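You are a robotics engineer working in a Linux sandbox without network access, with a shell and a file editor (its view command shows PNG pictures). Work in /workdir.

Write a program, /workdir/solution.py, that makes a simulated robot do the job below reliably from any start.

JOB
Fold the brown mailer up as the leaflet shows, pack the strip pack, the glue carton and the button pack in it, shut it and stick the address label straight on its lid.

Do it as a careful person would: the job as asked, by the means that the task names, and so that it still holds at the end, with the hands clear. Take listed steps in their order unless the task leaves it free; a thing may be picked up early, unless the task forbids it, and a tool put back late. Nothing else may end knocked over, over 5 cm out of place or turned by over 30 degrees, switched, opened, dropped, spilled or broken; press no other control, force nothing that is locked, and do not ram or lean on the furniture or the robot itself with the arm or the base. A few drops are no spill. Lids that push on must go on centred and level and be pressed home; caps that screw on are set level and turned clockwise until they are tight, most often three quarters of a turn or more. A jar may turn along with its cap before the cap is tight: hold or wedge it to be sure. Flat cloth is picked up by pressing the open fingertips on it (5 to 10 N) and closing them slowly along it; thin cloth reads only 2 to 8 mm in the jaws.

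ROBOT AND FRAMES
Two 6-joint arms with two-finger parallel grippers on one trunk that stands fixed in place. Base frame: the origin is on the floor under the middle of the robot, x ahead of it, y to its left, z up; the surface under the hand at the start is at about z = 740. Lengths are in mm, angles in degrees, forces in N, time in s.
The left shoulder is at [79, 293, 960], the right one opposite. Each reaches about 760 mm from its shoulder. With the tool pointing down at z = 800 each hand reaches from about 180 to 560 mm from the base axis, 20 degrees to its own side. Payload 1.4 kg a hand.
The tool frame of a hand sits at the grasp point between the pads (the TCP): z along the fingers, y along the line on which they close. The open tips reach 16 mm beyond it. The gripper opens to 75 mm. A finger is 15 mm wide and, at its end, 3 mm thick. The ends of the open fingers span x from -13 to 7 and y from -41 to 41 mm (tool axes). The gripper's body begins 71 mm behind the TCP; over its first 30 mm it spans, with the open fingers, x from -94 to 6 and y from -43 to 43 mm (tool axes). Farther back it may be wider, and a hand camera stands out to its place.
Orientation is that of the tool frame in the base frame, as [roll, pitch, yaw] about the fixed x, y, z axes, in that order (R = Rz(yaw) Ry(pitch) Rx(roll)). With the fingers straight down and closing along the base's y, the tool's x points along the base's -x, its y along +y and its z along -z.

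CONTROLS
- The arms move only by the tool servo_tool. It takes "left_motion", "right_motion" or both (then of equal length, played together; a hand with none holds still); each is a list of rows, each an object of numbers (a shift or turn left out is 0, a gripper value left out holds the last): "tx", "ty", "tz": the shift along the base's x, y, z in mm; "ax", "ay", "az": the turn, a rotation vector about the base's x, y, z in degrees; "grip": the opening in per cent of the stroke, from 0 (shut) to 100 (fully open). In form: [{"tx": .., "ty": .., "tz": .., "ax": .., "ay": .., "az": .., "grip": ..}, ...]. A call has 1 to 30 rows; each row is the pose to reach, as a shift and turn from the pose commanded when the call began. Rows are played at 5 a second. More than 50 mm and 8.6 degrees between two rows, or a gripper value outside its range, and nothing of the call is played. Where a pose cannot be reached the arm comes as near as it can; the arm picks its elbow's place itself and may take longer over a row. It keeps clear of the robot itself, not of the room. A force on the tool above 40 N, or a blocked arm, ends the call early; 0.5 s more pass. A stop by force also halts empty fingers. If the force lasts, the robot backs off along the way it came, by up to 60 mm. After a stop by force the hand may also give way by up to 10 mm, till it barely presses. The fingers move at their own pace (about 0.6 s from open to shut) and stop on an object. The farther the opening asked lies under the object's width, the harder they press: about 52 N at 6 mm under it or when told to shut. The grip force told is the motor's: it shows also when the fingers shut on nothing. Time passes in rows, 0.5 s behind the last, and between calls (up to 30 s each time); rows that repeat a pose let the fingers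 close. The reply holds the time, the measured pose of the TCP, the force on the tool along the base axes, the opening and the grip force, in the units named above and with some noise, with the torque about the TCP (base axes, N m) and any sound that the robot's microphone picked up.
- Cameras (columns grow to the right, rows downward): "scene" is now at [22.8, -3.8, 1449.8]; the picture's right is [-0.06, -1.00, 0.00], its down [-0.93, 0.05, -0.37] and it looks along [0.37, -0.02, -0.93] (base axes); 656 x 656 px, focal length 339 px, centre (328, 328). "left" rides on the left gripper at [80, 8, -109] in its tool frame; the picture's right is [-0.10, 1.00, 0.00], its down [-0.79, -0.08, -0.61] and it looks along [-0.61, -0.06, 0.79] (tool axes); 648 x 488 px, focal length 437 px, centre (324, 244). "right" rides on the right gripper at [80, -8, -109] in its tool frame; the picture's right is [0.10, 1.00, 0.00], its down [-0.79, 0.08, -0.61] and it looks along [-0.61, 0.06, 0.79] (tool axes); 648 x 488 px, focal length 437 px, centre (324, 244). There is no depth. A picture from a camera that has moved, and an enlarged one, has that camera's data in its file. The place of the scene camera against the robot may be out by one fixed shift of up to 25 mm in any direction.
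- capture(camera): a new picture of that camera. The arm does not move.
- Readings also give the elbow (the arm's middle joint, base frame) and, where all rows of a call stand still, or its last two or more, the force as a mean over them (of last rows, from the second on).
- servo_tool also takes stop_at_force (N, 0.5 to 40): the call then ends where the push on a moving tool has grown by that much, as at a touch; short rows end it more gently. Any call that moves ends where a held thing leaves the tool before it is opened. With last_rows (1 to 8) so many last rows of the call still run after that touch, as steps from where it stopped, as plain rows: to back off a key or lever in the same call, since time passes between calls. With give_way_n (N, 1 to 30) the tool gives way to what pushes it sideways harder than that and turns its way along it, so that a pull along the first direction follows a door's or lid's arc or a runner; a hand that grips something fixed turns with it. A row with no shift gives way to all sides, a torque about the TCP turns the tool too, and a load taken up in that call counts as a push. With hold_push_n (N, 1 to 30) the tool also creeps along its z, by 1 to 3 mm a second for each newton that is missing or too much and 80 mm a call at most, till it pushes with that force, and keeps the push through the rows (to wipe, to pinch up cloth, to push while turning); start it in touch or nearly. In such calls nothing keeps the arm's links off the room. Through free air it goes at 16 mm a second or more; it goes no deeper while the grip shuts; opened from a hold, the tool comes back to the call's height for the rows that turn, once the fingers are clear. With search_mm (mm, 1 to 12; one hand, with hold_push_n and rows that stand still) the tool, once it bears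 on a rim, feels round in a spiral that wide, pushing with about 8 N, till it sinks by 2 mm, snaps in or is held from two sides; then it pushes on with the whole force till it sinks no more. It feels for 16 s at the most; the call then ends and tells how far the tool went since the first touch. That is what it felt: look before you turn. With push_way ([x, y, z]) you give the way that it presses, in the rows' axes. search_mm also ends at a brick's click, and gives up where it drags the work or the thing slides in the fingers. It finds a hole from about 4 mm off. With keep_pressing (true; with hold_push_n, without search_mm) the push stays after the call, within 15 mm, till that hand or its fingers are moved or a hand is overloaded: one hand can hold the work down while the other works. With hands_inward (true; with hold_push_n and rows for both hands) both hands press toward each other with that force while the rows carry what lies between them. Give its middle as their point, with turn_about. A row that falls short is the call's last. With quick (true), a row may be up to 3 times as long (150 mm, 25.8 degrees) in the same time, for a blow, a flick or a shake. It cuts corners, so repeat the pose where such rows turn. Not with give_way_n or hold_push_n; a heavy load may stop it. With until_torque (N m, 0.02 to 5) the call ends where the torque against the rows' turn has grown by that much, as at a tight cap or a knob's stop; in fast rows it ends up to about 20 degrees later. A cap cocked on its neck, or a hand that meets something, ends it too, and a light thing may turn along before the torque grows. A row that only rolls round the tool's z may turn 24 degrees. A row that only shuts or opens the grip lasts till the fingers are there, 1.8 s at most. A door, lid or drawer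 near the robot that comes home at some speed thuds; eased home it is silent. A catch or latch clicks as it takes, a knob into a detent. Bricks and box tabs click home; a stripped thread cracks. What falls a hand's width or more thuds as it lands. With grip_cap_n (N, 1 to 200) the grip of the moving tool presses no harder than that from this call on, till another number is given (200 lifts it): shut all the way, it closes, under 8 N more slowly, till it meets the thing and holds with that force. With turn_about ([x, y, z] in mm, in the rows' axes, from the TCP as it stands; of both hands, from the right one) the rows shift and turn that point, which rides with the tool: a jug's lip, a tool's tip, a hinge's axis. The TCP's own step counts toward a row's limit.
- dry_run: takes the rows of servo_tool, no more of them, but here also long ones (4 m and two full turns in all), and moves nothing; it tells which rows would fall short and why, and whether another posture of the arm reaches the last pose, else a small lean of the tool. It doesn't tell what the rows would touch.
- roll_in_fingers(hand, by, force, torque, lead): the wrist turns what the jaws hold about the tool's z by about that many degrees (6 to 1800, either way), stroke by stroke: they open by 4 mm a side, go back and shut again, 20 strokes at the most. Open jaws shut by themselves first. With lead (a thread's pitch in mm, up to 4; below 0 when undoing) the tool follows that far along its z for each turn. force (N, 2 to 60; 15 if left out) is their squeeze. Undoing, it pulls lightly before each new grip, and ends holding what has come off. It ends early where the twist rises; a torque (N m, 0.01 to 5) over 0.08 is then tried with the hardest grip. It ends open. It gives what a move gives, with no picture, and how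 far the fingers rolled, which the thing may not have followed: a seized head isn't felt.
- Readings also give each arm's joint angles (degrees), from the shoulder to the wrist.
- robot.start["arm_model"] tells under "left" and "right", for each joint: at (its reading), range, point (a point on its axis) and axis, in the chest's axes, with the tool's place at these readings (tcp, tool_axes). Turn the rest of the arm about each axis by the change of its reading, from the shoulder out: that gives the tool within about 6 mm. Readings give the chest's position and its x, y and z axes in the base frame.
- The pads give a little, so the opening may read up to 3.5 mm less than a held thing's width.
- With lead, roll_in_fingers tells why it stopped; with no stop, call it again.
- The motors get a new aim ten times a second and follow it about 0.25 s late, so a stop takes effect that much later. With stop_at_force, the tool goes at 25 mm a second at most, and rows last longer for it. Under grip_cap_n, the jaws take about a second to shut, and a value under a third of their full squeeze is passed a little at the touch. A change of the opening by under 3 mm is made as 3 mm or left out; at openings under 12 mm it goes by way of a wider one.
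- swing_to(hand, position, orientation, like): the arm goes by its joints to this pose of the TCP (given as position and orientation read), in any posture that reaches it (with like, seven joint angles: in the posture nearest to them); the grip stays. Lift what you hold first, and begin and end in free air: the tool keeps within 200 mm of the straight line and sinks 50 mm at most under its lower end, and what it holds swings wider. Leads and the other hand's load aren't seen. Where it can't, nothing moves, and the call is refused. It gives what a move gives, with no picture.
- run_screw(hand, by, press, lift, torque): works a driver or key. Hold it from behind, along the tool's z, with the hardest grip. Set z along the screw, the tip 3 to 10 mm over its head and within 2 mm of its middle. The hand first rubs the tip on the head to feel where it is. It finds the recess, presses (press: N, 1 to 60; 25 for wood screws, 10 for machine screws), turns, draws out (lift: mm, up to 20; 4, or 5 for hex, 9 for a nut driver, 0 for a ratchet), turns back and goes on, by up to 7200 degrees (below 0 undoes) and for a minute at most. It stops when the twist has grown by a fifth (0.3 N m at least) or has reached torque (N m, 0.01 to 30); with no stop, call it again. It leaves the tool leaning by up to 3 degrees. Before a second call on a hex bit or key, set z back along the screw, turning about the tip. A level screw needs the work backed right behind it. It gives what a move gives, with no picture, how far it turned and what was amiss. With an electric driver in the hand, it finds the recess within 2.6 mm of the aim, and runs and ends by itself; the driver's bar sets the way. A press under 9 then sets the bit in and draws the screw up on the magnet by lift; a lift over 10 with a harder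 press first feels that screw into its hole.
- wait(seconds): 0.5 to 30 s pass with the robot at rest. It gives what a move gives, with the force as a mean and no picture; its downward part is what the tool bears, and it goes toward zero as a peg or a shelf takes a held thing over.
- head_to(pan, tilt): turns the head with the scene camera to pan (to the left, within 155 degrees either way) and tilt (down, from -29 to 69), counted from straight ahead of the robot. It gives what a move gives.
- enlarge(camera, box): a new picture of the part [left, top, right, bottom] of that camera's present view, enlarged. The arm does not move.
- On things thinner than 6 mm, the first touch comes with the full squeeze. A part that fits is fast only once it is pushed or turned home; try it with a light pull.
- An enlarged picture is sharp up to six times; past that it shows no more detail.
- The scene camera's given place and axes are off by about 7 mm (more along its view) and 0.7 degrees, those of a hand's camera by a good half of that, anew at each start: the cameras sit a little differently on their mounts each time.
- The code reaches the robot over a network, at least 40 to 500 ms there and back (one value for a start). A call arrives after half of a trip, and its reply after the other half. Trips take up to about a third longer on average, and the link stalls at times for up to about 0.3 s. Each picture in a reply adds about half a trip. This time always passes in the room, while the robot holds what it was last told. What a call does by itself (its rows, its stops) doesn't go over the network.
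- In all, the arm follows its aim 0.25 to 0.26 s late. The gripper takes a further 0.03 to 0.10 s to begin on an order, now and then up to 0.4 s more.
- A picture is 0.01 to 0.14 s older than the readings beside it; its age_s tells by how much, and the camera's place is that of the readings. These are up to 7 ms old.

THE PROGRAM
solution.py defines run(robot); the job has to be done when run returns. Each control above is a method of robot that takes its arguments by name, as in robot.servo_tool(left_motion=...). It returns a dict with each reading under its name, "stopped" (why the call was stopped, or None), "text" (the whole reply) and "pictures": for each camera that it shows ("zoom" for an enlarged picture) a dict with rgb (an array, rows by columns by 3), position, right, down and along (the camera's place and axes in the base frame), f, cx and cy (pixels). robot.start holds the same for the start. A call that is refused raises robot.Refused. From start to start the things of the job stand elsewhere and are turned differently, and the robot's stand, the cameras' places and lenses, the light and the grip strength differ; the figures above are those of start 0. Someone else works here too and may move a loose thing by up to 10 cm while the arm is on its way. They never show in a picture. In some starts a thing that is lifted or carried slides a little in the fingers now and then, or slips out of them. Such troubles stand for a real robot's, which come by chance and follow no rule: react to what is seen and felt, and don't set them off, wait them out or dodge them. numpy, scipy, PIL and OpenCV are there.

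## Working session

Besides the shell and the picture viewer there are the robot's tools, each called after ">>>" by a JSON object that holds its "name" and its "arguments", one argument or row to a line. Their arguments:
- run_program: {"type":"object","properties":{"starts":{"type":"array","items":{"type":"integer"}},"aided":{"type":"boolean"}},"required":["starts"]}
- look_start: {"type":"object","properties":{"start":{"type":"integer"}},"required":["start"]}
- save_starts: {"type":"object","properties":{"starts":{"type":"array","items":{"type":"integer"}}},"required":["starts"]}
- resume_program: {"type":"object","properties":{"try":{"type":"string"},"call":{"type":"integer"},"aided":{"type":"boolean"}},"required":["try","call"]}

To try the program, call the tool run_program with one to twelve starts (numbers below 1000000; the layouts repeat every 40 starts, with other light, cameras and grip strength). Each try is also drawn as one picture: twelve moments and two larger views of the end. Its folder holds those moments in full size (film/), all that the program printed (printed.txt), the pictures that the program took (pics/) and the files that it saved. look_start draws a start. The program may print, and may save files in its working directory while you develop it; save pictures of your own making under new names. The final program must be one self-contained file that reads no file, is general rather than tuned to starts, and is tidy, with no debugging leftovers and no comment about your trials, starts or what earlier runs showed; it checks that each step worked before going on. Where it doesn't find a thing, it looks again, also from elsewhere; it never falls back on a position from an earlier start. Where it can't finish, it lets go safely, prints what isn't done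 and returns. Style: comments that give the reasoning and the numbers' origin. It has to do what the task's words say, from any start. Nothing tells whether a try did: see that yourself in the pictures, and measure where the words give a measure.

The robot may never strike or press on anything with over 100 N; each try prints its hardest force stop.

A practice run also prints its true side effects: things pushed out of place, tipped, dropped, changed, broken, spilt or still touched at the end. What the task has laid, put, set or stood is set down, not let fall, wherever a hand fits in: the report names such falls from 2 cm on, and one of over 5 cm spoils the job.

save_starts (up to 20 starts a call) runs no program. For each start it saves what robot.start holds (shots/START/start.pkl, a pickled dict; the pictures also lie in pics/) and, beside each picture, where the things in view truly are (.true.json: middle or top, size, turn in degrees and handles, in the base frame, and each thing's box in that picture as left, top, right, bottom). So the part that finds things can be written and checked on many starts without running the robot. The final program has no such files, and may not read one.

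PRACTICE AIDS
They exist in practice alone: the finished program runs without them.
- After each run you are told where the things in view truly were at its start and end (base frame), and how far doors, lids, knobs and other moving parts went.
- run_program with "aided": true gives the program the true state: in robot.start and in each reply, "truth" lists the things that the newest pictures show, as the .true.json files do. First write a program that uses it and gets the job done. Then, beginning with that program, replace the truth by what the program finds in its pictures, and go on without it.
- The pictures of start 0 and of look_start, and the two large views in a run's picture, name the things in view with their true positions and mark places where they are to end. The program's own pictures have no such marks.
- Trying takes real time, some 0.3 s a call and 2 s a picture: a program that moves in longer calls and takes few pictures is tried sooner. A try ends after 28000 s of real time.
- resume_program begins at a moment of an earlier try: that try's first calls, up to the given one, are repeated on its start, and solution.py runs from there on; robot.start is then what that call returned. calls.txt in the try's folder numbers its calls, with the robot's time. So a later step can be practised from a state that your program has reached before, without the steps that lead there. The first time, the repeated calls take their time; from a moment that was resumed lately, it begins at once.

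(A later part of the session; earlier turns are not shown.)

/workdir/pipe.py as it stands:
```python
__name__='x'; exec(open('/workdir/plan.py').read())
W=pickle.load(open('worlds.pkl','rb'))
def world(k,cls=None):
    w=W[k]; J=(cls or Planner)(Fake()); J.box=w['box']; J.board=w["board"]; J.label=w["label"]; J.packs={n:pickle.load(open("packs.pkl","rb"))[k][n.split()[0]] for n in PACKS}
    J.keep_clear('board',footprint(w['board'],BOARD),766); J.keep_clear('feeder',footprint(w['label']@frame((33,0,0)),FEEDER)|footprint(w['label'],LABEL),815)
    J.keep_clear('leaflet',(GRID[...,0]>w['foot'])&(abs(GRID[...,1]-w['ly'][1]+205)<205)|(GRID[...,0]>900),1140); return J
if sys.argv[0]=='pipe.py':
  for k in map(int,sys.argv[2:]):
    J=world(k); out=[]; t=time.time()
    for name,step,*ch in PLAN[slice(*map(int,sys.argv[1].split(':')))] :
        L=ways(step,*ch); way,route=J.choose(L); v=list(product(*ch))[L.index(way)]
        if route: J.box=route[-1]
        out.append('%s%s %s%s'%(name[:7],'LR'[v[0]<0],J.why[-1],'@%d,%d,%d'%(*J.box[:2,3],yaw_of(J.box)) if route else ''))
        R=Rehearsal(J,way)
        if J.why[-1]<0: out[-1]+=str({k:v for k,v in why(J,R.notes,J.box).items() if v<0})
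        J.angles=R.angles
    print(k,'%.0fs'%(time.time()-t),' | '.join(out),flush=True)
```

```bash
cd /workdir; cat src/k_job.py src/x_dev.py; cat smoke2.py
```

```text
# ---------------------------------------------------------------- the job

TRIES = 4


class Job(Planner):

    def withdraw(self):
        """After a mishap: let go, and back away along the fingers and upward."""
        for side, arm in self.arms.items():
            if self.pose(side)[2, 3] < TABLE + 250 and rows_needed(self.pose(side), self.parked(side), 60, 30) > 1:
                try:
                    self.stay(side, gap=None if len(arm.load) else max(self.gap(side), 24), rows=3)
                    self.play(side, arm.solve([raised(backed(self.pose(side), 10 * k), 8 * k) for k in range(1, 7)])[0])
                except Failed as trouble:
                    print('While backing away:', trouble)

    def work(self, what, done, creases, step, *choices):
        """Do a step until the scene camera shows it done."""
        for _ in range(TRIES):
            if done():
                return
            try:
                way = self.bring(ways(step, *choices)); print('==',self.reading['t'],what,way.args[0],self.why)
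                way(self)
            except Failed as trouble:
                print(f'{what}: {trouble}'); dev_trouble(self)
                self.withdraw()
            self.park(*SIDES)
            self.look(*creases)
        self.expect(done(), f'{what} did not work')

    def bend(self, name, least, step, *choices):
        self.work(f'Folding {name}', lambda: self.angles.get(name, 0) > least, [name], step, *choices)

    def start(self):
        """The blank is the measure for the calibration, so it must not have been moved meanwhile."""
        for _ in range(3):
            try:
                fit = self.calibrate(self.survey()); print('   calibrated',self.reading['t'],np.percentile(np.abs(fit),[50,90,100]))
                measured = self.box
                self.look()
                self.expect(rows_needed(measured, self.box, 7, 2) == 1, 'the mailer was moved')
                break
            except Failed as trouble:
                print('Calibrating:', trouble)
        else:
            raise Failed('the arms could not be calibrated')
        self.picture()
        self.map_obstacles()
        for name in PACKS:
            self.search_pack(name)

    def fold(self):
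        twists = [(10, -28), (15, -45)]
        self.bend('back', 9, Folder.crease_back, SIDES, (15, 22))
        self.bend('front', 12, Folder.crease_front, SIDES, twists[:1], (0, 25))
        self.bend('back', 65, Folder.raise_lid, SIDES, twists, (0, 20), (4, 14))
        self.bend('front', 65, Folder.fold_front, SIDES, [(18, 57), (10, 75)], [72])
        for s, wall in product(SIDES, ('back', 'front')):
            self.bend((wall + ' ear', s), 65, Folder.fold_ear, [s], [wall])
        for s in SIDES:
            self.work('Rolling a side wall', lambda: s in self.locked, [('outer', s), ('top', s), ('inner', s)],
                      Folder.fold_side, [s], [(55, 42)], (8, 20))

    def pack(self):
        # These tilts and rolls keep the hand clear of the walls and the lid.
        for name, tilt, rolls in zip(PACKS, (-21, -5, 10), ((5, 24), (0, 30), (14, 24))):
            roll = np.clip(self.grasp(name)[3], *rolls)
            self.work(f'Packing the {name}', partial(self.packed, name), [], Packer.put_in, [name], [tilt], [roll, 17])

    def close(self):
        for s in SIDES:
            self.bend(('wing', s), 80, Folder.fold_wing, [s], FRONT_GRIPS, [22])
        self.bend('tuck', 30, Folder.fold_tuck, SIDES, FRONT_GRIPS, (40, 55))
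        self.work('Shutting the lid', lambda: self.angles['lid'] > 84 and self.angles['tuck'] > 75, ['lid', 'tuck'],
                  Folder.shut, SIDES, (10, 28), [-10], (15, 25))
        self.angles.update(lid=90, tuck=88)

    def labelled(self):
        """Whether the label is seen on the lid; notes where."""
        lid = carry(self.box, at_height(rectangle(220, 300), LID_TOP))
        seen = self.spot_label(self.picture(around=lid), TABLE + LID_TOP, self.box, 90)
        if seen is not None:
            self.stuck = inv(self.box) @ seen; print('label',self.stuck[:2,3],yaw_of(self.stuck))
        return seen is not None

    def stick_label(self):
        self.work('Laying the label on', self.labelled, [], Packer.lay_label)
        self.bring(ways(Packer.press_label, SIDES, (20, 35)))(self)
        self.park(*SIDES)


# ================= development hooks (not part of the final program)
import pickle, os, re
JOB=[None]
np.set_printoptions(precision=1,suppress=True,linewidth=200)
TN={'front wall':'front','back wall':'back','lid':'lid','tuck flap':'tuck'}
for _s,_n in ((1,'left'),(-1,'right')):
    for _a,_b in (('front ear','front ear'),('back ear','back ear'),('lid wing','wing'),('outer wall','outer'),('wall top','top'),('inner wall','inner')): TN[_n+' '+_a]=(_b,_s)
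def short(k): return k if isinstance(k,str) else 'LR'[k[1]<0]+''.join(w[:1 if ' ' in k[0] else 3] for w in k[0].split())
def truth_state(truth):
    d={t['name'].replace('brown mailer','').strip():t for t in truth or []}; ang={TN[k]:t['now'] for k,t in d.items() if k in TN}
    A=[];B=[]
    if '' in d: A.append((0,0)); B.append(d['']['centre'][:2])
    for k,t in d.items():
        if k in TN and PANELS[TN[k]][0]=='floor': A.append(PANELS[TN[k]][1]); B.append(t['pivot'][:2])
    if len(A)<2: return None,ang,d
    A=np.array(A,float)@[1,1j]; B=np.array(B,float)@[1,1j]; r=np.sum((B-B.mean())*np.conj(A-A.mean())); r/=abs(r); c=B.mean()-r*A.mean()
    return flat(c.real,c.imag,np.degrees(np.angle(r))),ang,d
def tell(job,label='',side=None,off=(2,0,16)):
    if type(job.robot).__name__ in('Fake','NoneType'): return
    M,ang,d=truth_state(job.reading.get('truth')); last=job.__dict__.setdefault('told',{}); s=''
    if side: s=str(job.box[:3,:3].T@(carry(job.actual(side),off)-carry(job.pose(side),off)))
    if job.holder: s+=' F%.0f'%norm(job.reading[job.arms[job.holder[0]].name+'_force'])
    if M is not None:
        p=np.r_[M[:2,3],yaw_of(M),d.get('',{}).get('tilt',0)]
        if np.abs(p-last.get('p',1e3)).max()>1: s+=' box'+str(p); last['p']=p
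    for k,a in ang.items():
        if abs(a-last.get(k,0))>1.5: s+=' %s=%.0f'%(short(k),a); last[k]=a
    TELL.append('%.0f %s %s'%(job.reading['t'],label,s))
STATES={}; BIG={}
def keep(job):
    JOB[0]=job
    if 't' in job.reading:
        st={k:v for k,v in job.__dict__.items() if k not in('robot','reading','overview','obstacles') and not callable(v)}
        big=(job.__dict__.get('overview'),dict(job.obstacles)); key=(id(big[0]),*[id(v) for v in big[1].values()]); BIG.setdefault(key,big)
        STATES[job.reading['t']]=(pickle.dumps(st),BIG[key])
def _play(self,*a,_p=Rig.play,**k):
    "play" in self.__dict__ or keep(self)
    try: return _p(self,*a,**k)
    finally:
        "play" in self.__dict__ or keep(self)
Rig.play=_play
def _send(self,goals,_s=Rig.send,**k):
    od={s:a.ordered for s,a in self.arms.items()}
    try: return _s(self,goals,**k)
    finally:
        note_truth(self)
        if 'left_force' in self.reading: self.devi=[(od[s]-a.joints(self.reading)).round().astype(int).tolist() for s,a in self.arms.items()]+[np.round(self.reading[a.name+'_force']).astype(int).tolist() for a in self.arms.values()]
        for l in self.reading.get('text','').split('\n'):
            if re.search('sound|heard|click|thud|left the tool',l): TELL.append('  !! %s %s'%(self.reading['t'],l[:70]))
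Rig.send=_send
def back(robot,run,t=None,cls=None):
    import glob
    S=pickle.load(open(glob.glob('/workdir/runs/%s*/states.pkl'%run)[0],'rb')); t=robot.start['t'] if type(robot).__name__!='Fake' else t or max(S)
    k=max(x for x in S if x<t+.6); assert t-k<2.5 or type(robot).__name__=="Fake",(k,t)
    cls=cls or Job; job=cls.__new__(cls); job.__dict__.update(pickle.loads(S[k][0])); job.overview,job.obstacles=S[k][1][0],dict(S[k][1][1]); job.robot=robot; job.reading=robot.start; job.told={}; JOB[0]=job; return job
import sys as _sys
for _c in [v for v in list(globals().values()) if isinstance(v,type) and v.__module__==__name__]:
    _c.__module__='sol'
_m=type(_sys)('sol'); _m.__dict__.update(globals()); _sys.modules['sol']=_m
def run(robot):
    import traceback
    try: trial(robot)
    except Exception as e:
        print('FAILED',repr(e),[f.lineno for f in traceback.extract_tb(e.__traceback__)][1:])
        if 'stopped' in repr(e): print(JOB[0].reading['stopped'],[l for l in JOB[0].reading['text'].split('\n') if not re.match(r'(left|right)_(pos|ori|ft|el|gr|fin)|chest|head|t:',l)])
    if JOB[0]: keep(JOB[0])
    pickle.dump(STATES,open('states.pkl','wb')); open('tell.txt','w').write('\n'.join(TELL)); print('cpu %.0f mem %d'%(time.process_time(),__import__('resource').getrusage(0).ru_maxrss/1024))
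def thing(job,name):
    for t in job.reading.get('truth') or []:
        if t['name']==name: return t
def told(job,name):
    t=thing(job,name); print('   ',name,t and (t['centre'],t['size'],t['yaw'],t.get('tilt'),t.get('foot_top_z')))
def zoom(job,point,half=45):
    if type(job.robot).__name__ in('Fake','NoneType'): return
    p=job.__dict__.get('scene') or job.robot.capture(camera='scene')['pictures']['scene']; job.scene={k:v for k,v in p.items() if k!='rgb'}
    c=np.array([p['right'],p['down'],p['along']])@(np.array(point)-p['position']); u,v=c[:2]/c[2]*p['f']+[p['cx'],p['cy']]
    job.reading=dict(job.reading,truth=job.robot.enlarge(camera='scene',box=[int(u-half),int(v-half),int(u+half),int(v+half)]).get('truth'))
LOOKS=[]; TELL=[]
def note_truth(job):
    M,ang,d=truth_state(job.reading.get('truth')); T=job.__dict__.setdefault('true',dict(M=None,angles={},when={}))
    T['angles'].update(ang); T['when'].update({k:job.reading['t'] for k in ang})
    if M is None and '' in d:
        N=flat(*d['']['centre'][:2],d['']['yaw']+90)
        if T['M'] is None or rows_needed(T['M'],N,2.5,1.2)>1: M=N
    if M is not None: T['M']=M; T['tilt']=d.get('',{}).get('tilt',0)
def dev_trouble(job): print('   ',job.reading['t'],(job.reading.get('stopped') or '')[:75],job.__dict__.get('devi'),[l[:150] for l in job.reading.get('text','').split('\n') if 'short' in l][:1])
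def _print(*a,_p=print,**k):
    TELL.append(' '.join(map(str,a))); str(a[0]).startswith(('   ','==')) or _p(*a,**k)
print=_print
def checked_look(job,*creases,_l=Watcher.look):
    if type(job.robot).__name__ in('Fake','NoneType'): return
    got=[]; rb=job.robot; pics=[]; before=(job.box,dict(job.angles)); seen=job.seen
    class R:
        def enlarge(s,**k): got.append(rb.enlarge(**k)); return got[-1]
    def picture(**k): pics.append(Eyes.picture(job,**k)); return pics[-1]
    job.robot=R(); job.picture=picture
    try: _l(job,*creases)
    finally:
        job.robot=rb; del job.picture; shot=got[-1]['pictures']['zoom']; p=pics[-1]
        job.reading=dict(job.reading,truth=got[-1].get('truth')); note_truth(job); M,ang=job.true['M'],job.true['angles']; s=''
        if M is not None:
            if not hasattr(job,'offset'): job.offset=job.box@inv(M)
            d=inv(job.offset@M)@job.box
            if rows_needed(np.eye(4),d,4,1.5)>1: s+=' OFF'+str(np.r_[d[:2,3],yaw_of(d)])
            s+=''.join(' %s:%.0f/%.0f'%(short(k),job.angles[k],a) for k,a in ang.items() if abs(a-job.angles[k])>8 and job.reading['t']-job.true['when'][k]<1 and k[0] not in('top','inner'))
        with open('looks.pks','ab') as f: pickle.dump(dict(t=job.reading['t'],creases=creases,before=before,seen=seen,locked=job.locked,box=job.box,angles=dict(job.angles),true=job.true,pose=p.pose,clear=cv2.imencode('.png',(255*p.clear).astype('u1'))[1],
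            shot=dict(shot,rgb=cv2.imencode('.jpg',shot['rgb'],[1,97])[1]),card=job.cards[None]),f)
    print('   %.0f'%job.reading['t'],np.r_[job.box[:2,3],yaw_of(job.box)].round(),' '.join('%s=%.0f'%(short(k),a) for k,a in job.angles.items() if abs(a-seen.get(k,0))>4 or k in creases),s,'mis%s'%np.round(1000*np.array(job.misfit)) if max(job.misfit)>.01 else '')
Watcher.look=checked_look
__name__='x'; import sys; exec(open('/workdir/pipe.py').read())
for k in map(int,sys.argv[1:]):
    J=world(k,Job); J.actual=J.pose; J.reading=dict(J.reading); J.gap=lambda s:3; t=time.time()
    J.park(1,-1)
    try: J.fold(); J.close()
    except Failed as e: print('FAILED',e)
    print(k,time.time()-t)
```

```bash
cd /workdir; cat src/a_geom.py src/b_arm.py src/c_rig.py
```

```text
import re
from copy import copy
from functools import lru_cache, partial
from itertools import product
import time

import cv2
import numpy as np
from scipy.ndimage import binary_dilation, binary_fill_holes, distance_transform_edt, label as label_patches
from scipy.optimize import least_squares
from scipy.spatial.transform import Rotation

inv, norm = np.linalg.inv, np.linalg.norm
SIDES = LEFT, RIGHT = 1, -1     # a hand is named by the sign of y on its side
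TABLE = 740.0


class Failed(Exception):
    """A step did not work; the text says which."""


# ---------------------------------------------------------------- geometry (mm, degrees)

def turn(vector):
    return cv2.Rodrigues(np.radians(np.asarray(vector, float)))[0]


def turn_vector(matrix):
    return Rotation.from_matrix(matrix).as_rotvec(degrees=True)


def frame(origin=(0, 0, 0), axes=np.eye(3)):
    pose = np.eye(4)
    pose[:3, :3], pose[:3, 3] = axes, origin
    return pose


def flat(x, y, yaw, z=TABLE):
    return frame((x, y, z), turn((0, 0, yaw)))


def yaw_of(pose):
    return np.degrees(np.arctan2(pose[1, 0], pose[0, 0]))


def carry(pose, points):
    return np.asarray(points, float) @ pose[:3, :3].T + pose[:3, 3]


def unit(vector):
    return np.asarray(vector, float) / norm(vector)


def cos(angle):
    return np.cos(np.radians(angle))


def sin(angle):
    return np.sin(np.radians(angle))


def span(start, end, step):
    return np.linspace(start, end, int(np.ceil(abs(end - start) / step)) + 1)


def blend(a, b, share):
    """The pose that lies this share of the way from a to b."""
    twist = turn_vector(b[:3, :3] @ a[:3, :3].T)
    return frame(a[:3, 3] + share * (b[:3, 3] - a[:3, 3]), turn(share * twist) @ a[:3, :3])


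def rows_needed(a, b, step, twist):
    far = norm(b[:3, 3] - a[:3, 3]) / step
    return int(np.ceil(max(far, norm(turn_vector(b[:3, :3] @ a[:3, :3].T)) / twist, 0.1)))


CELL = 4.0      # mm between the points of a view from above
GRID = np.stack(np.meshgrid(np.arange(100, 1000, CELL), np.arange(-760, 760, CELL), indexing='ij'), 2)


def at_height(points, z):
    return np.concatenate([points, np.full((*np.shape(points)[:-1], 1), z)], -1)


def nudged(pose, change):
    return pose @ frame(change[:3], turn(change[3:]))


def on_map(values, points):
    cells = np.clip(np.round((points[..., :2] - GRID[0, 0]) / CELL), 0, np.array(values.shape) - 1)
    return values[tuple(np.moveaxis(cells.astype(int), -1, 0))]


# ---------------------------------------------------------------- the mailer
# Its frame: origin on the table under the middle of the floor panel, u (x) toward the lid,
# v (y) to the left. The outlines are those of the flat blank, measured in the pictures.

CARD = 2.8
FLOOR_U, FLOOR_V = 66.5, 108.3
LID_END = 269.1     # u of the tuck flap's crease
LID_TOP = 74        # height of the shut box


def both_halves(half):
    half = np.array(half, float)
    return np.vstack([half, (half * [1, -1])[::-1]])


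def rectangle(length, width):
    return both_halves([(-length / 2, width / 2), (length / 2, width / 2)])


def blank():
    """name: (parent, a point of the crease, its axis, outline). Paired panels are (name, side)."""
    panels = {
        'floor': (None, None, None, both_halves([(-66.5, 108.3), (66.5, 108.3)])),
        'front': ('floor', (-66.5, 0), (0, 1), both_halves([(-139, 105), (-66.5, 105)])),
        'back': ('floor', (66.5, 0), (0, -1), both_halves([(66.5, 105), (139.6, 105)])),
        'lid': ('back', (139.6, 0), (0, -1), both_halves([(139.6, 97.6), (269.1, 97.6)])),
        'tuck': ('lid', (269.1, 0), (0, -1),
                 both_halves([(269.1, 93), (315, 93), (326, 90), (333, 82), (335.5, 71)]))}
    ear = np.array([(69.5, 105), (137.5, 105), (134.5, 142), (121.5, 166), (73, 166), (69.5, 163)])
    wing = [(142, 97.6), (263, 97.6), (240, 161.5), (195, 161.5), (172, 145), (157, 131),
            (148, 119), (143.5, 108)]
    for s in (LEFT, RIGHT):
        for name, parent, crease, outline in (
                ('front ear', 'front', 105, ear * [-1, 1]), ('back ear', 'back', 105, ear),
                ('wing', 'lid', 97.6, wing),
                ('outer', 'floor', 108.3, [(-68, 108.3), (68, 108.3), (68, 181.3), (-68, 181.3)]),
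                ('top', ('outer', s), 181.3, [(-64, 181.3), (64, 181.3), (64, 188.2), (-64, 188.2)]),
                ('inner', ('top', s), 188.2, [(-64, 188.2), (64, 188.2), (61.3, 258), (-61.3, 258)])):
            panels[name, s] = (parent, (0, s * crease), (s, 0), np.array(outline, float) * [1, s])
    return panels


PANELS = blank()


@lru_cache(200)
def crease(name, angle):
    """The motion that folds a panel of the flat blank by this angle."""
    _, point, axis, _ = PANELS[name]
    pivot, fold = np.array([*point, CARD / 2]), turn(np.array([*axis, 0]) * angle)
    return frame(pivot - fold @ pivot, fold)


def panel_frames(pose, angles):
    # With its back crease bent a little the blank may rest on its lid, the floor tilted up.
    frames = {'floor': pose @ crease('back', -angles.get('tilt', 0))}
    for name, (parent, *_) in PANELS.items():
        if parent:
            frames[name] = frames[parent] @ crease(name, angles.get(name, 0))
    return frames


def outward(outline):
    """Unit normals of a convex outline's edges, pointing out."""
    along = np.roll(outline, -1, 0) - outline
    normals = along[:, ::-1] * [1, -1] / norm(along, axis=1)[:, None]
    return normals * np.sign(np.sum(normals * (outline - outline.mean(0)), 1))[:, None]


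def slab_distance(pose, outline, thickness, points):
    """From points to a convex outline that is thickened along its frame's z (never too large)."""
    local, normals = carry(inv(pose), points), outward(outline)
    beside = (local[..., :2] @ normals.T - np.sum(normals * outline, 1)).max(-1)
    above = np.abs(local[..., 2] - thickness / 2) - thickness / 2
    return np.hypot(np.maximum(beside, 0), np.maximum(above, 0))


# ---------------------------------------------------------------- one arm

JOINTS = [0, 1, 3, 4, 5, 6]     # the third of the seven readings is no joint
TIP = 16.0                      # the fingertips lie this far beyond the TCP
# Friction makes each joint trail its command by this much (measured in free moves).
LAG = np.array([0.35, 1.3, 0.95, 1.15, 1.1, 0.85])
# N m per radian with which the joints pull toward their command.
STIFFNESS = np.array([80, 80, 80, 10, 10, 10.0])
NOTHING = np.zeros((0, 3))


def hand_balls(gap):
    """Balls (x, y, z, radius) in the tool frame that cover the gripper and its camera."""
    balls = [(x, y, -63, 14) for x in (-82, -57, -31, -6) for y in (-32, -11, 11, 32)]
    balls += [(-44, 0, -95, 32), (-44, 0, -125, 32), (-80, 0, -90, 20), (-44, 0, -166, 40),
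              (80, 0, -115, 20), (45, 0, -115, 9), (15, 0, -115, 9)]
    # A finger is a wedge: straight on the camera's side, sloping at 45 degrees on the other.
    for z, back, thick, count in ((14, -4, 2.5, 2), (6, -12, 4, 2), (-4, -22, 7, 3),
                                  (-14, -33, 12, 3), (-26, -48, 17, 3), (-41, -85, 24, 4)):
        balls += [(x, side * (gap + thick) / 2, z, thick / 2) for side in (1, -1)
                  for x in np.linspace(back + thick / 2, 7 - thick / 2, count)]
    return np.array(balls, float)


class Arm:
    """Kinematics of one arm, for many postures at once, as it is read and as it truly stands."""

    load = NOTHING      # corners of what the hand carries, in the tool frame

    def __init__(self, side, start):
        self.name = 'left' if side == LEFT else 'right'
        model, chest = start['arm_model'][self.name], np.array(start['chest position'])
        self.zero = np.array(model['at'])[JOINTS]
        self.limits = np.array(model['range'])[JOINTS].T
        self.points = np.array(model['point'])[JOINTS] + chest
        self.axes = np.array([unit(model['axis'][j]) for j in JOINTS])
        self.home = frame(model['tcp'] + chest, turn(turn_vector(np.array(model['tool_axes']).T)))
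        # Rows: joint offsets, sag per N m of weight, shift and turn of the foot and of the camera.
        self.error = np.zeros((4, 6))
        self.gap = start[self.name + '_finger_gap']
        self.resync(start)

    def joints(self, reading):
        return np.array(reading[self.name + '_joint angles'])[JOINTS]

    def resync(self, reading):
        """Take the command to be where the arm stands."""
        self.aim = self.ordered = self.joints(reading)
        self.drag = np.zeros(6)
        self.command = self.nominal(self.aim)[0][0]

    def nominal(self, q):
        """Tool poses, joint points and joint axes by the robot's own model."""
        q = np.atleast_2d(q)
        spin, shift = np.tile(np.eye(3), (len(q), 1, 1)), np.zeros((len(q), 3))
        points, axes = [], []
        for point, axis, angle in zip(self.points, self.axes, (q - self.zero).T):
            points.append(spin @ point + shift)
            axes.append(spin @ axis)
            skew = np.cross(np.eye(3), axis)
            spin = spin @ (np.eye(3) + sin(angle)[:, None, None] * skew
                           + (1 - cos(angle))[:, None, None] * (skew @ skew))
            shift = points[-1] - spin @ point
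        poses = np.tile(np.eye(4), (len(q), 1, 1))
        poses[:, :3, :3], poses[:, :3, 3] = spin, shift
        return poses @ self.home, np.stack(points, 1), np.stack(axes, 1)

    def true(self, q, error=None):
        """The same with the calibrated errors."""
        offset, sag, foot = (self.error if error is None else error)[:3]
        poses, points, axes = self.nominal(q)
        # Rough masses (kg) of the links beyond each joint: only the load's shape matters.
        centres = [points[:, 1:3].mean(1), points[:, 2:4].mean(1), points[:, 4], points[:, 5],
                   (poses @ [-35, 0, -100, 1])[:, :3]]
        weight = np.zeros((len(poses), 6))
        for last, (mass, centre) in enumerate(zip((1.2, 0.9, 0.45, 0.4, 0.75), centres), 2):
            lever = np.cross(axes[:, :last], centre[:, None] - points[:, :last])
            weight[:, :last] -= 9.81e-3 * mass * lever[..., 2]
        poses, points, axes = self.nominal(q + offset + sag * weight)
        base = frame(self.points[0] + foot[:3], turn(foot[3:])) @ frame(-self.points[0])
        return base @ poses, carry(base, points), axes @ base[:3, :3].T

    def camera(self, q, given, error=None):
        """The true pose of the hand's camera, from the one that comes with its picture."""
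        error = self.error if error is None else error
        return nudged(np.squeeze(self.true(q, error)[0] @ inv(self.nominal(q)[0])) @ given, error[3])

    def solve(self, goals):
        """Joint readings at which the tool truly has these poses, and by how much it misses."""
        goals = np.array(goals)
        out = goals[:, :2, 3] - self.points[0, :2]
        q = np.tile([0, 35, 90, 50, 90, 0.0], (len(goals), 1))
        q[:, 0] = -np.degrees(np.arctan2(out[:, 1], out[:, 0]))
        short, busy = np.full(len(q), np.inf), np.arange(len(q))
        for _ in range(30):
            poses, points, axes = self.true(q[busy])
            twist = turn_vector(goals[busy, :3, :3] @ poses[:, :3, :3].transpose(0, 2, 1))
            # A degree of twist counts like 3 mm.
            miss = np.hstack([goals[busy, :3, 3] - poses[:, :3, 3], 3 * twist])
            slope = np.concatenate([np.radians(np.cross(axes, poses[:, None, :3, 3] - points)),
                                    3 * axes], 2)
            step = np.linalg.solve(slope @ slope.transpose(0, 2, 1) + 0.02 * np.eye(6),
                                   slope @ miss[..., None])[..., 0]
            step /= np.maximum(1, np.abs(step).max(1, keepdims=True) / 30)
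            moved = np.clip(q[busy] + step, self.limits[0] + 3, self.limits[1] - 3) - q[busy]
            q[busy], short[busy] = q[busy] + moved, norm(miss, axis=1)
            busy = busy[np.abs(moved).max(1) > 0.05]
            if not len(busy):
                break
        return q, short

    def slack(self, q, miss):
        """How far these postures are from the joints' limits, a degree counting like 3 mm.
        A nearly straight elbow is hard to steer."""
        angles = np.minimum(q - self.limits[0] - (4, 4, 22, 4, 4, 4), self.limits[1] - 4 - q).min(1)
        return np.where(miss > 1, -10 - miss, 3 * angles)

    def balls(self, q, gap, as_read=False):
        """Centres (postures, balls, 3) and radii of balls round hand, wrist and both long links."""
        poses, points, axes = self.nominal(q) if as_read else self.true(q)
        hand = np.vstack([hand_balls(gap), np.insert(self.load, 3, 4, 1)])
        motor = points[:, 4] - 27 * axes[:, 4]
        links = [points[:, j] + share * (points[:, j - 1] - points[:, j])
                 for j in (3, 2) for share in (0, 0.2, 0.4, 0.6, 0.8)]
        centres = hand[:, :3] @ poses[:, :3, :3].transpose(0, 2, 1) + poses[:, None, :3, 3]
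        centres = np.concatenate([centres, np.stack([points[:, 4], motor, *links], 1)], 1)
        return centres, np.r_[hand[:, 3], 38, 40, [45] * len(links)]

    def levers(self, q):
        """Metres that the fingertips move for a radian of each joint, and the joints' axes."""
        poses, points, axes = self.nominal(q)
        return np.cross(axes, (poses @ [0, 0, TIP, 1])[:, None, :3] - points) / 1000, axes

    def give(self, way):
        """Millimetres by which a newton along this direction holds the fingertips back."""
        return 1000 * np.sum((self.levers(self.aim)[0] @ way) ** 2 / STIFFNESS)

    def wind(self, q, force):
        """How far the joints' commands must lie beyond q for the fingertips to push with force."""
        levers, axes = self.levers(q)
        wind = np.degrees(np.sum(levers * np.reshape(force, (-1, 1, 3)), 2) / STIFFNESS)
        # A tool that stands some 25 degrees off its command counts as blocked.
        return wind / np.maximum(1, norm(wind[:, None] @ axes, axis=2) / 21)

    def order(self, q, force):
        """The pose to command so that the joints come to q and the fingertips push with force."""
        # A joint that has moved 0.1 degrees one way is sliding that way against its friction.
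        self.drag = np.clip(self.drag + (q - self.aim) / 0.1, -1, 1)
        self.aim = q
        self.ordered = np.clip(q + LAG * self.drag + self.wind(q, force)[0],
                               self.limits[0] + 0.3, self.limits[1] - 0.3)
        return self.nominal(self.ordered)[0][0]

    def row(self, pose, gap):
        """The row of servo_tool that commands this pose."""
        change = np.r_[pose[:3, 3] - self.command[:3, 3],
                       turn_vector(pose[:3, :3] @ self.command[:3, :3].T)]
        row = dict(zip(('tx', 'ty', 'tz', 'ax', 'ay', 'az'), change.tolist()))
        if gap is not None:
            row['grip'] = float(np.clip(gap / 0.75, 0, 100))
        return row


# ---------------------------------------------------------------- moving both arms

TO_ROBOT, OUTWARD = (-1, 0, 0), (0, 1, 0)


def lean(sideways, forward=0):
    """Direction of a left hand's fingers that lean inward and away from the robot."""
    return np.array([sin(forward) * cos(sideways), -sin(sideways), -cos(forward) * cos(sideways)])


def tool(point, fingers, camera, offset=(2, 0, TIP)):
    """Tool pose with its point `offset` at `point`, given where fingers and camera side face."""
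    z = unit(fingers)
    y = unit(np.cross(z, camera))
    axes = np.c_[np.cross(y, z), y, z]
    return frame(point - axes @ offset, axes)


def mirrored(side, pose):
    """Poses are written for the left hand; this gives the same for either."""
    flip = np.diag([1, side, 1, 1])
    return flip @ pose @ flip


def raised(pose, height):
    return frame((0, 0, height)) @ pose


def backed(pose, distance):
    return pose @ frame((0, 0, -distance))


def between(ours, theirs):
    """The clearance between two arms' balls; the small ones at the fingertips are left out."""
    (a, ra), (b, rb) = ((centres[:, radii > 8], radii[radii > 8]) for centres, radii in (ours, theirs))
    squares = np.sum(a * a, 2)[..., None] + np.sum(b * b, 2)[:, None] - 2 * a @ b.transpose(0, 2, 1)
    return ((np.sqrt(np.abs(squares)) - rb).min(2) - ra).min(1)


def from_plate(centres, radii):
    """The plate that carries the arms reaches to x = 160, at z = 840 to 862."""
    apart = np.hypot(np.maximum(centres[..., 0] - 160, 0), np.maximum(np.abs(centres[..., 2] - 851) - 11, 0))
    return (apart - radii)[:, :-5].min(1)


def from_mailer(centres, radii, angles):
    return np.min([(slab_distance(pose, PANELS[name][3], CARD, centres) - radii).min(1)
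                   for name, pose in panel_frames(np.eye(4), angles).items()], 0)


class Rig:
    """The two arms, what is known to stand round them, and the ways to move them."""

    clicks = 0      # heard so far
    holder = None   # (side, force) of a hand that presses the mailer on the table

    def __init__(self, robot):
        self.robot, self.reading = robot, robot.start
        self.arms = {side: Arm(side, robot.start) for side in (LEFT, RIGHT)}
        self.box = None         # the mailer's pose
        self.angles = {}        # and the angles of its creases
        self.obstacles = {}     # name: (map of the distance from it, height of its top)
        self.scene_error = np.eye(4)
        self.cards = {}         # camera: the card's colour in its pictures
        self.packs = {}         # name: pose

    def pose(self, side):
        """Where the tool is meant to stand."""
        return self.arms[side].true(self.arms[side].aim)[0][0]

    def actual(self, side):
        arm = self.arms[side]
        return arm.true(arm.joints(self.reading))[0][0]

    def gap(self, side):
        return self.reading[self.arms[side].name + '_finger_gap']

    def expect(self, condition, trouble):
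        if not condition:
            raise Failed(trouble)

    def play(self, sides, postures, gap=None, force=(0, 0, 0)):
        """Take one arm, or a pair, through these postures; gap and force may change by row."""
        if np.isscalar(sides):
            sides, postures = [sides], [postures]
        count = len(postures[0])
        forces = np.broadcast_to(force, (len(sides), count, 3))
        goals = [{side: (self.arms[side].order(q[k], push[k]), width)
                  for side, q, push in zip(sides, postures, forces)}
                 for k, width in enumerate(np.broadcast_to(gap, count))]
        if self.holder and self.holder[0] in sides:
            self.holder = None
        if self.holder:
            # The table's friction alone does not hold the card: the holder pushes back as well.
            side, down = self.holder
            for goal, push in zip(goals, forces[0]):
                goal[side] = (self.arms[side].order(self.arms[side].aim, (*-0.7 * push[:2], -down)), None)
        while goals:
            goals = self.send(goals)

    def send(self, goals, **options):
        """One call of servo_tool toward these goals, {side: (pose, gap)}; returns those left."""
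        rows, reached, last = [], [], {side: self.arms[side].command for side in goals[0]}
        for k, goal in enumerate(goals[:30]):
            # servo_tool allows 30 rows of 50 mm and 8.6 degrees.
            parts = max(rows_needed(last[side], goal[side][0], 49, 8.4) for side in goal)
            rows += [{side: (blend(last[side], pose, (n + 1) / parts), gap)
                      for side, (pose, gap) in goal.items()} for n in range(parts)]
            reached += [k] * (parts - 1) + [k + 1]
            last = {side: pose for side, (pose, _) in goal.items()}
        del rows[30:]
        self.reading = self.robot.servo_tool(**{
            self.arms[side].name + '_motion': [self.arms[side].row(*row[side]) for row in rows]
            for side in last}, **options)
        self.clicks += self.reading['text'].count('click')
        for side, (pose, gap) in rows[-1].items():
            self.arms[side].command = pose
            self.arms[side].gap = self.arms[side].gap if gap is None else gap
        why = self.reading['stopped'] or ''
        # Card that slides between the jaws counts as a lost load. That ends the call and takes
        # the push off both hands, so both are sent on to where they were meant to be.
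        slipped = re.search(r'row (\d+).*left the tool', why)
        if slipped:
            holding = {side: (arm.command, None) for side, arm in self.arms.items()}
            for arm in self.arms.values():
                arm.command = arm.nominal(arm.joints(self.reading))[0][0]
            done = min(reached[min(int(slipped[1]), len(rows)) - 1], len(goals) - 1)
            return [{**holding, **goal} for goal in goals[done:]]
        if why or 'short by' in self.reading['text']:
            for side in self.arms if why else last:
                self.arms[side].resync(self.reading)
            self.holder = None
            raise Failed('an arm was stopped on its way')
        return goals[reached[len(rows) - 1]:]

    def follow(self, side, poses, gap=None, force=(0, 0, 0)):
        postures, miss = self.arms[side].solve(poses)
        if miss.max() > 2:
            raise Failed(f'the {self.arms[side].name} arm cannot reach its work')
        self.play(side, postures, gap, force)

    def line(self, side, goal, step=15, gap=None, force=(0, 0, 0)):
        """Straight to the goal, step mm a row."""
        start = self.pose(side)
        count = rows_needed(start, goal, step, 6)
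        self.follow(side, [blend(start, goal, (k + 1) / count) for k in range(count)], gap, force)

    def stay(self, side, gap=None, force=(0, 0, 0), rows=2):
        self.play(side, [self.arms[side].aim] * rows, gap, force)

    def settle(self, side):
        """The joints' friction varies: go on by what the tool still misses. Returns that shift."""
        miss = (self.pose(side) - self.actual(side)) @ (0, 0, TIP, 1)
        if norm(miss) < 3.5:
            return np.eye(4)
        self.line(side, frame(miss[:3]) @ self.pose(side), 6)
        return frame(miss[:3])

    def bear_down(self, side, force):
        self.stay(side, force=(0, 0, -force))
        self.holder = side, force

    def squeeze(self, side, force, rows=4):
        """Shut the jaws with no more than this force, which also caps all later grips."""
        arm = self.arms[side]
        goals = [{side: (arm.command, 0)}] * rows
        while goals:
            goals = self.send(goals, grip_cap_n=force)

    def keep_clear(self, name, cells, top):
        self.obstacles[name] = (CELL * distance_transform_edt(~cells), top)

    def room(self, side, postures, gap):
        """The clearance of an arm in these postures from each thing round it."""
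        balls, other = self.arms[side].balls(postures, gap), self.arms[-side]
        gaps = {'arm': between(balls, other.balls(other.aim, other.gap)), **self.surroundings(*balls),
                'table': (balls[0][..., 2] - balls[1]).min(1) - TABLE}
        if self.box is not None:
            gaps['mailer'] = from_mailer(carry(inv(self.box), balls[0]), balls[1], self.angles)
        return gaps

    def surroundings(self, centres, radii):
        gaps = {'plate': from_plate(centres, radii)}
        for name, (distances, top) in self.obstacles.items():
            gaps[name] = (np.hypot(on_map(distances, centres), np.maximum(centres[..., 2] - top, 0))
                          - radii).min(1)
        return gaps

    def parked(self, side):
        """Beside the mailer and high enough to pass over feeder, packs and side walls."""
        return mirrored(side, tool((330, 390, TABLE + 190), (sin(20), 0, -cos(20)), (-1, 0, 0)))

    def travel(self, side, goal, gap):
        """Through free air to the goal, by the route that keeps best clear of everything."""
        arm, best = self.arms[side], (-np.inf, None)
        start, width = self.pose(side), max(gap, arm.gap)
        ways = [(0, 0, 0), (0, 0, 50), (0, 0, 110), (-50, 0, 80), (0, side * 70, 60),
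                (-60, side * 110, 110)]
        poses = [frame(way) @ end for end in (start, goal) for way in ways]
        stops, miss = arm.solve(poses + [self.parked(side)])
        if miss[len(ways)] > 2:
            raise Failed(f'the {arm.name} arm cannot reach its work')
        stops[0] = arm.aim
        routes = [[0, k, *via, k + len(ways), len(ways)] for via in ([], [-1]) for k in range(len(ways))]
        for route in routes:
            path = [arm.aim]
            for q in stops[route[1:]]:
                path += list(np.linspace(path[-1], q, int(np.ceil(np.abs(q - path[-1]).max() / 5)) + 1)[1:])
            clear = np.min(list(self.room(side, path, width).values()), 0)
            # The arm cuts corners, so 30 mm are asked for, but less near the route's ends.
            tips = arm.true(path)[0][:, :3, 3]
            wanted = np.minimum(30, np.minimum(clear[0] + norm(tips - tips[0], axis=1) / 4,
                                               clear[-1] + norm(tips - tips[-1], axis=1) / 4))
            score = (clear - wanted).min() - len(path) / 10
            if score > best[0]:
                best = (score, path, clear)
            if (clear - wanted).min() > -1:
                break
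        if best[2].min() < min(0, best[2][0], best[2][-1]) - 1:
            raise Failed(f'the {arm.name} arm has no free way')
        self.play(side, best[1], gap)

    def park(self, *sides):
        for side in sides:
            self.travel(side, self.parked(side), self.arms[side].gap)
```

```bash
cd /workdir; timeout 500 python3 smoke2.py 1 2>&1 | tail -30
```

```text
FAILED Rolling a side wall did not work
1 232.08824133872986
```

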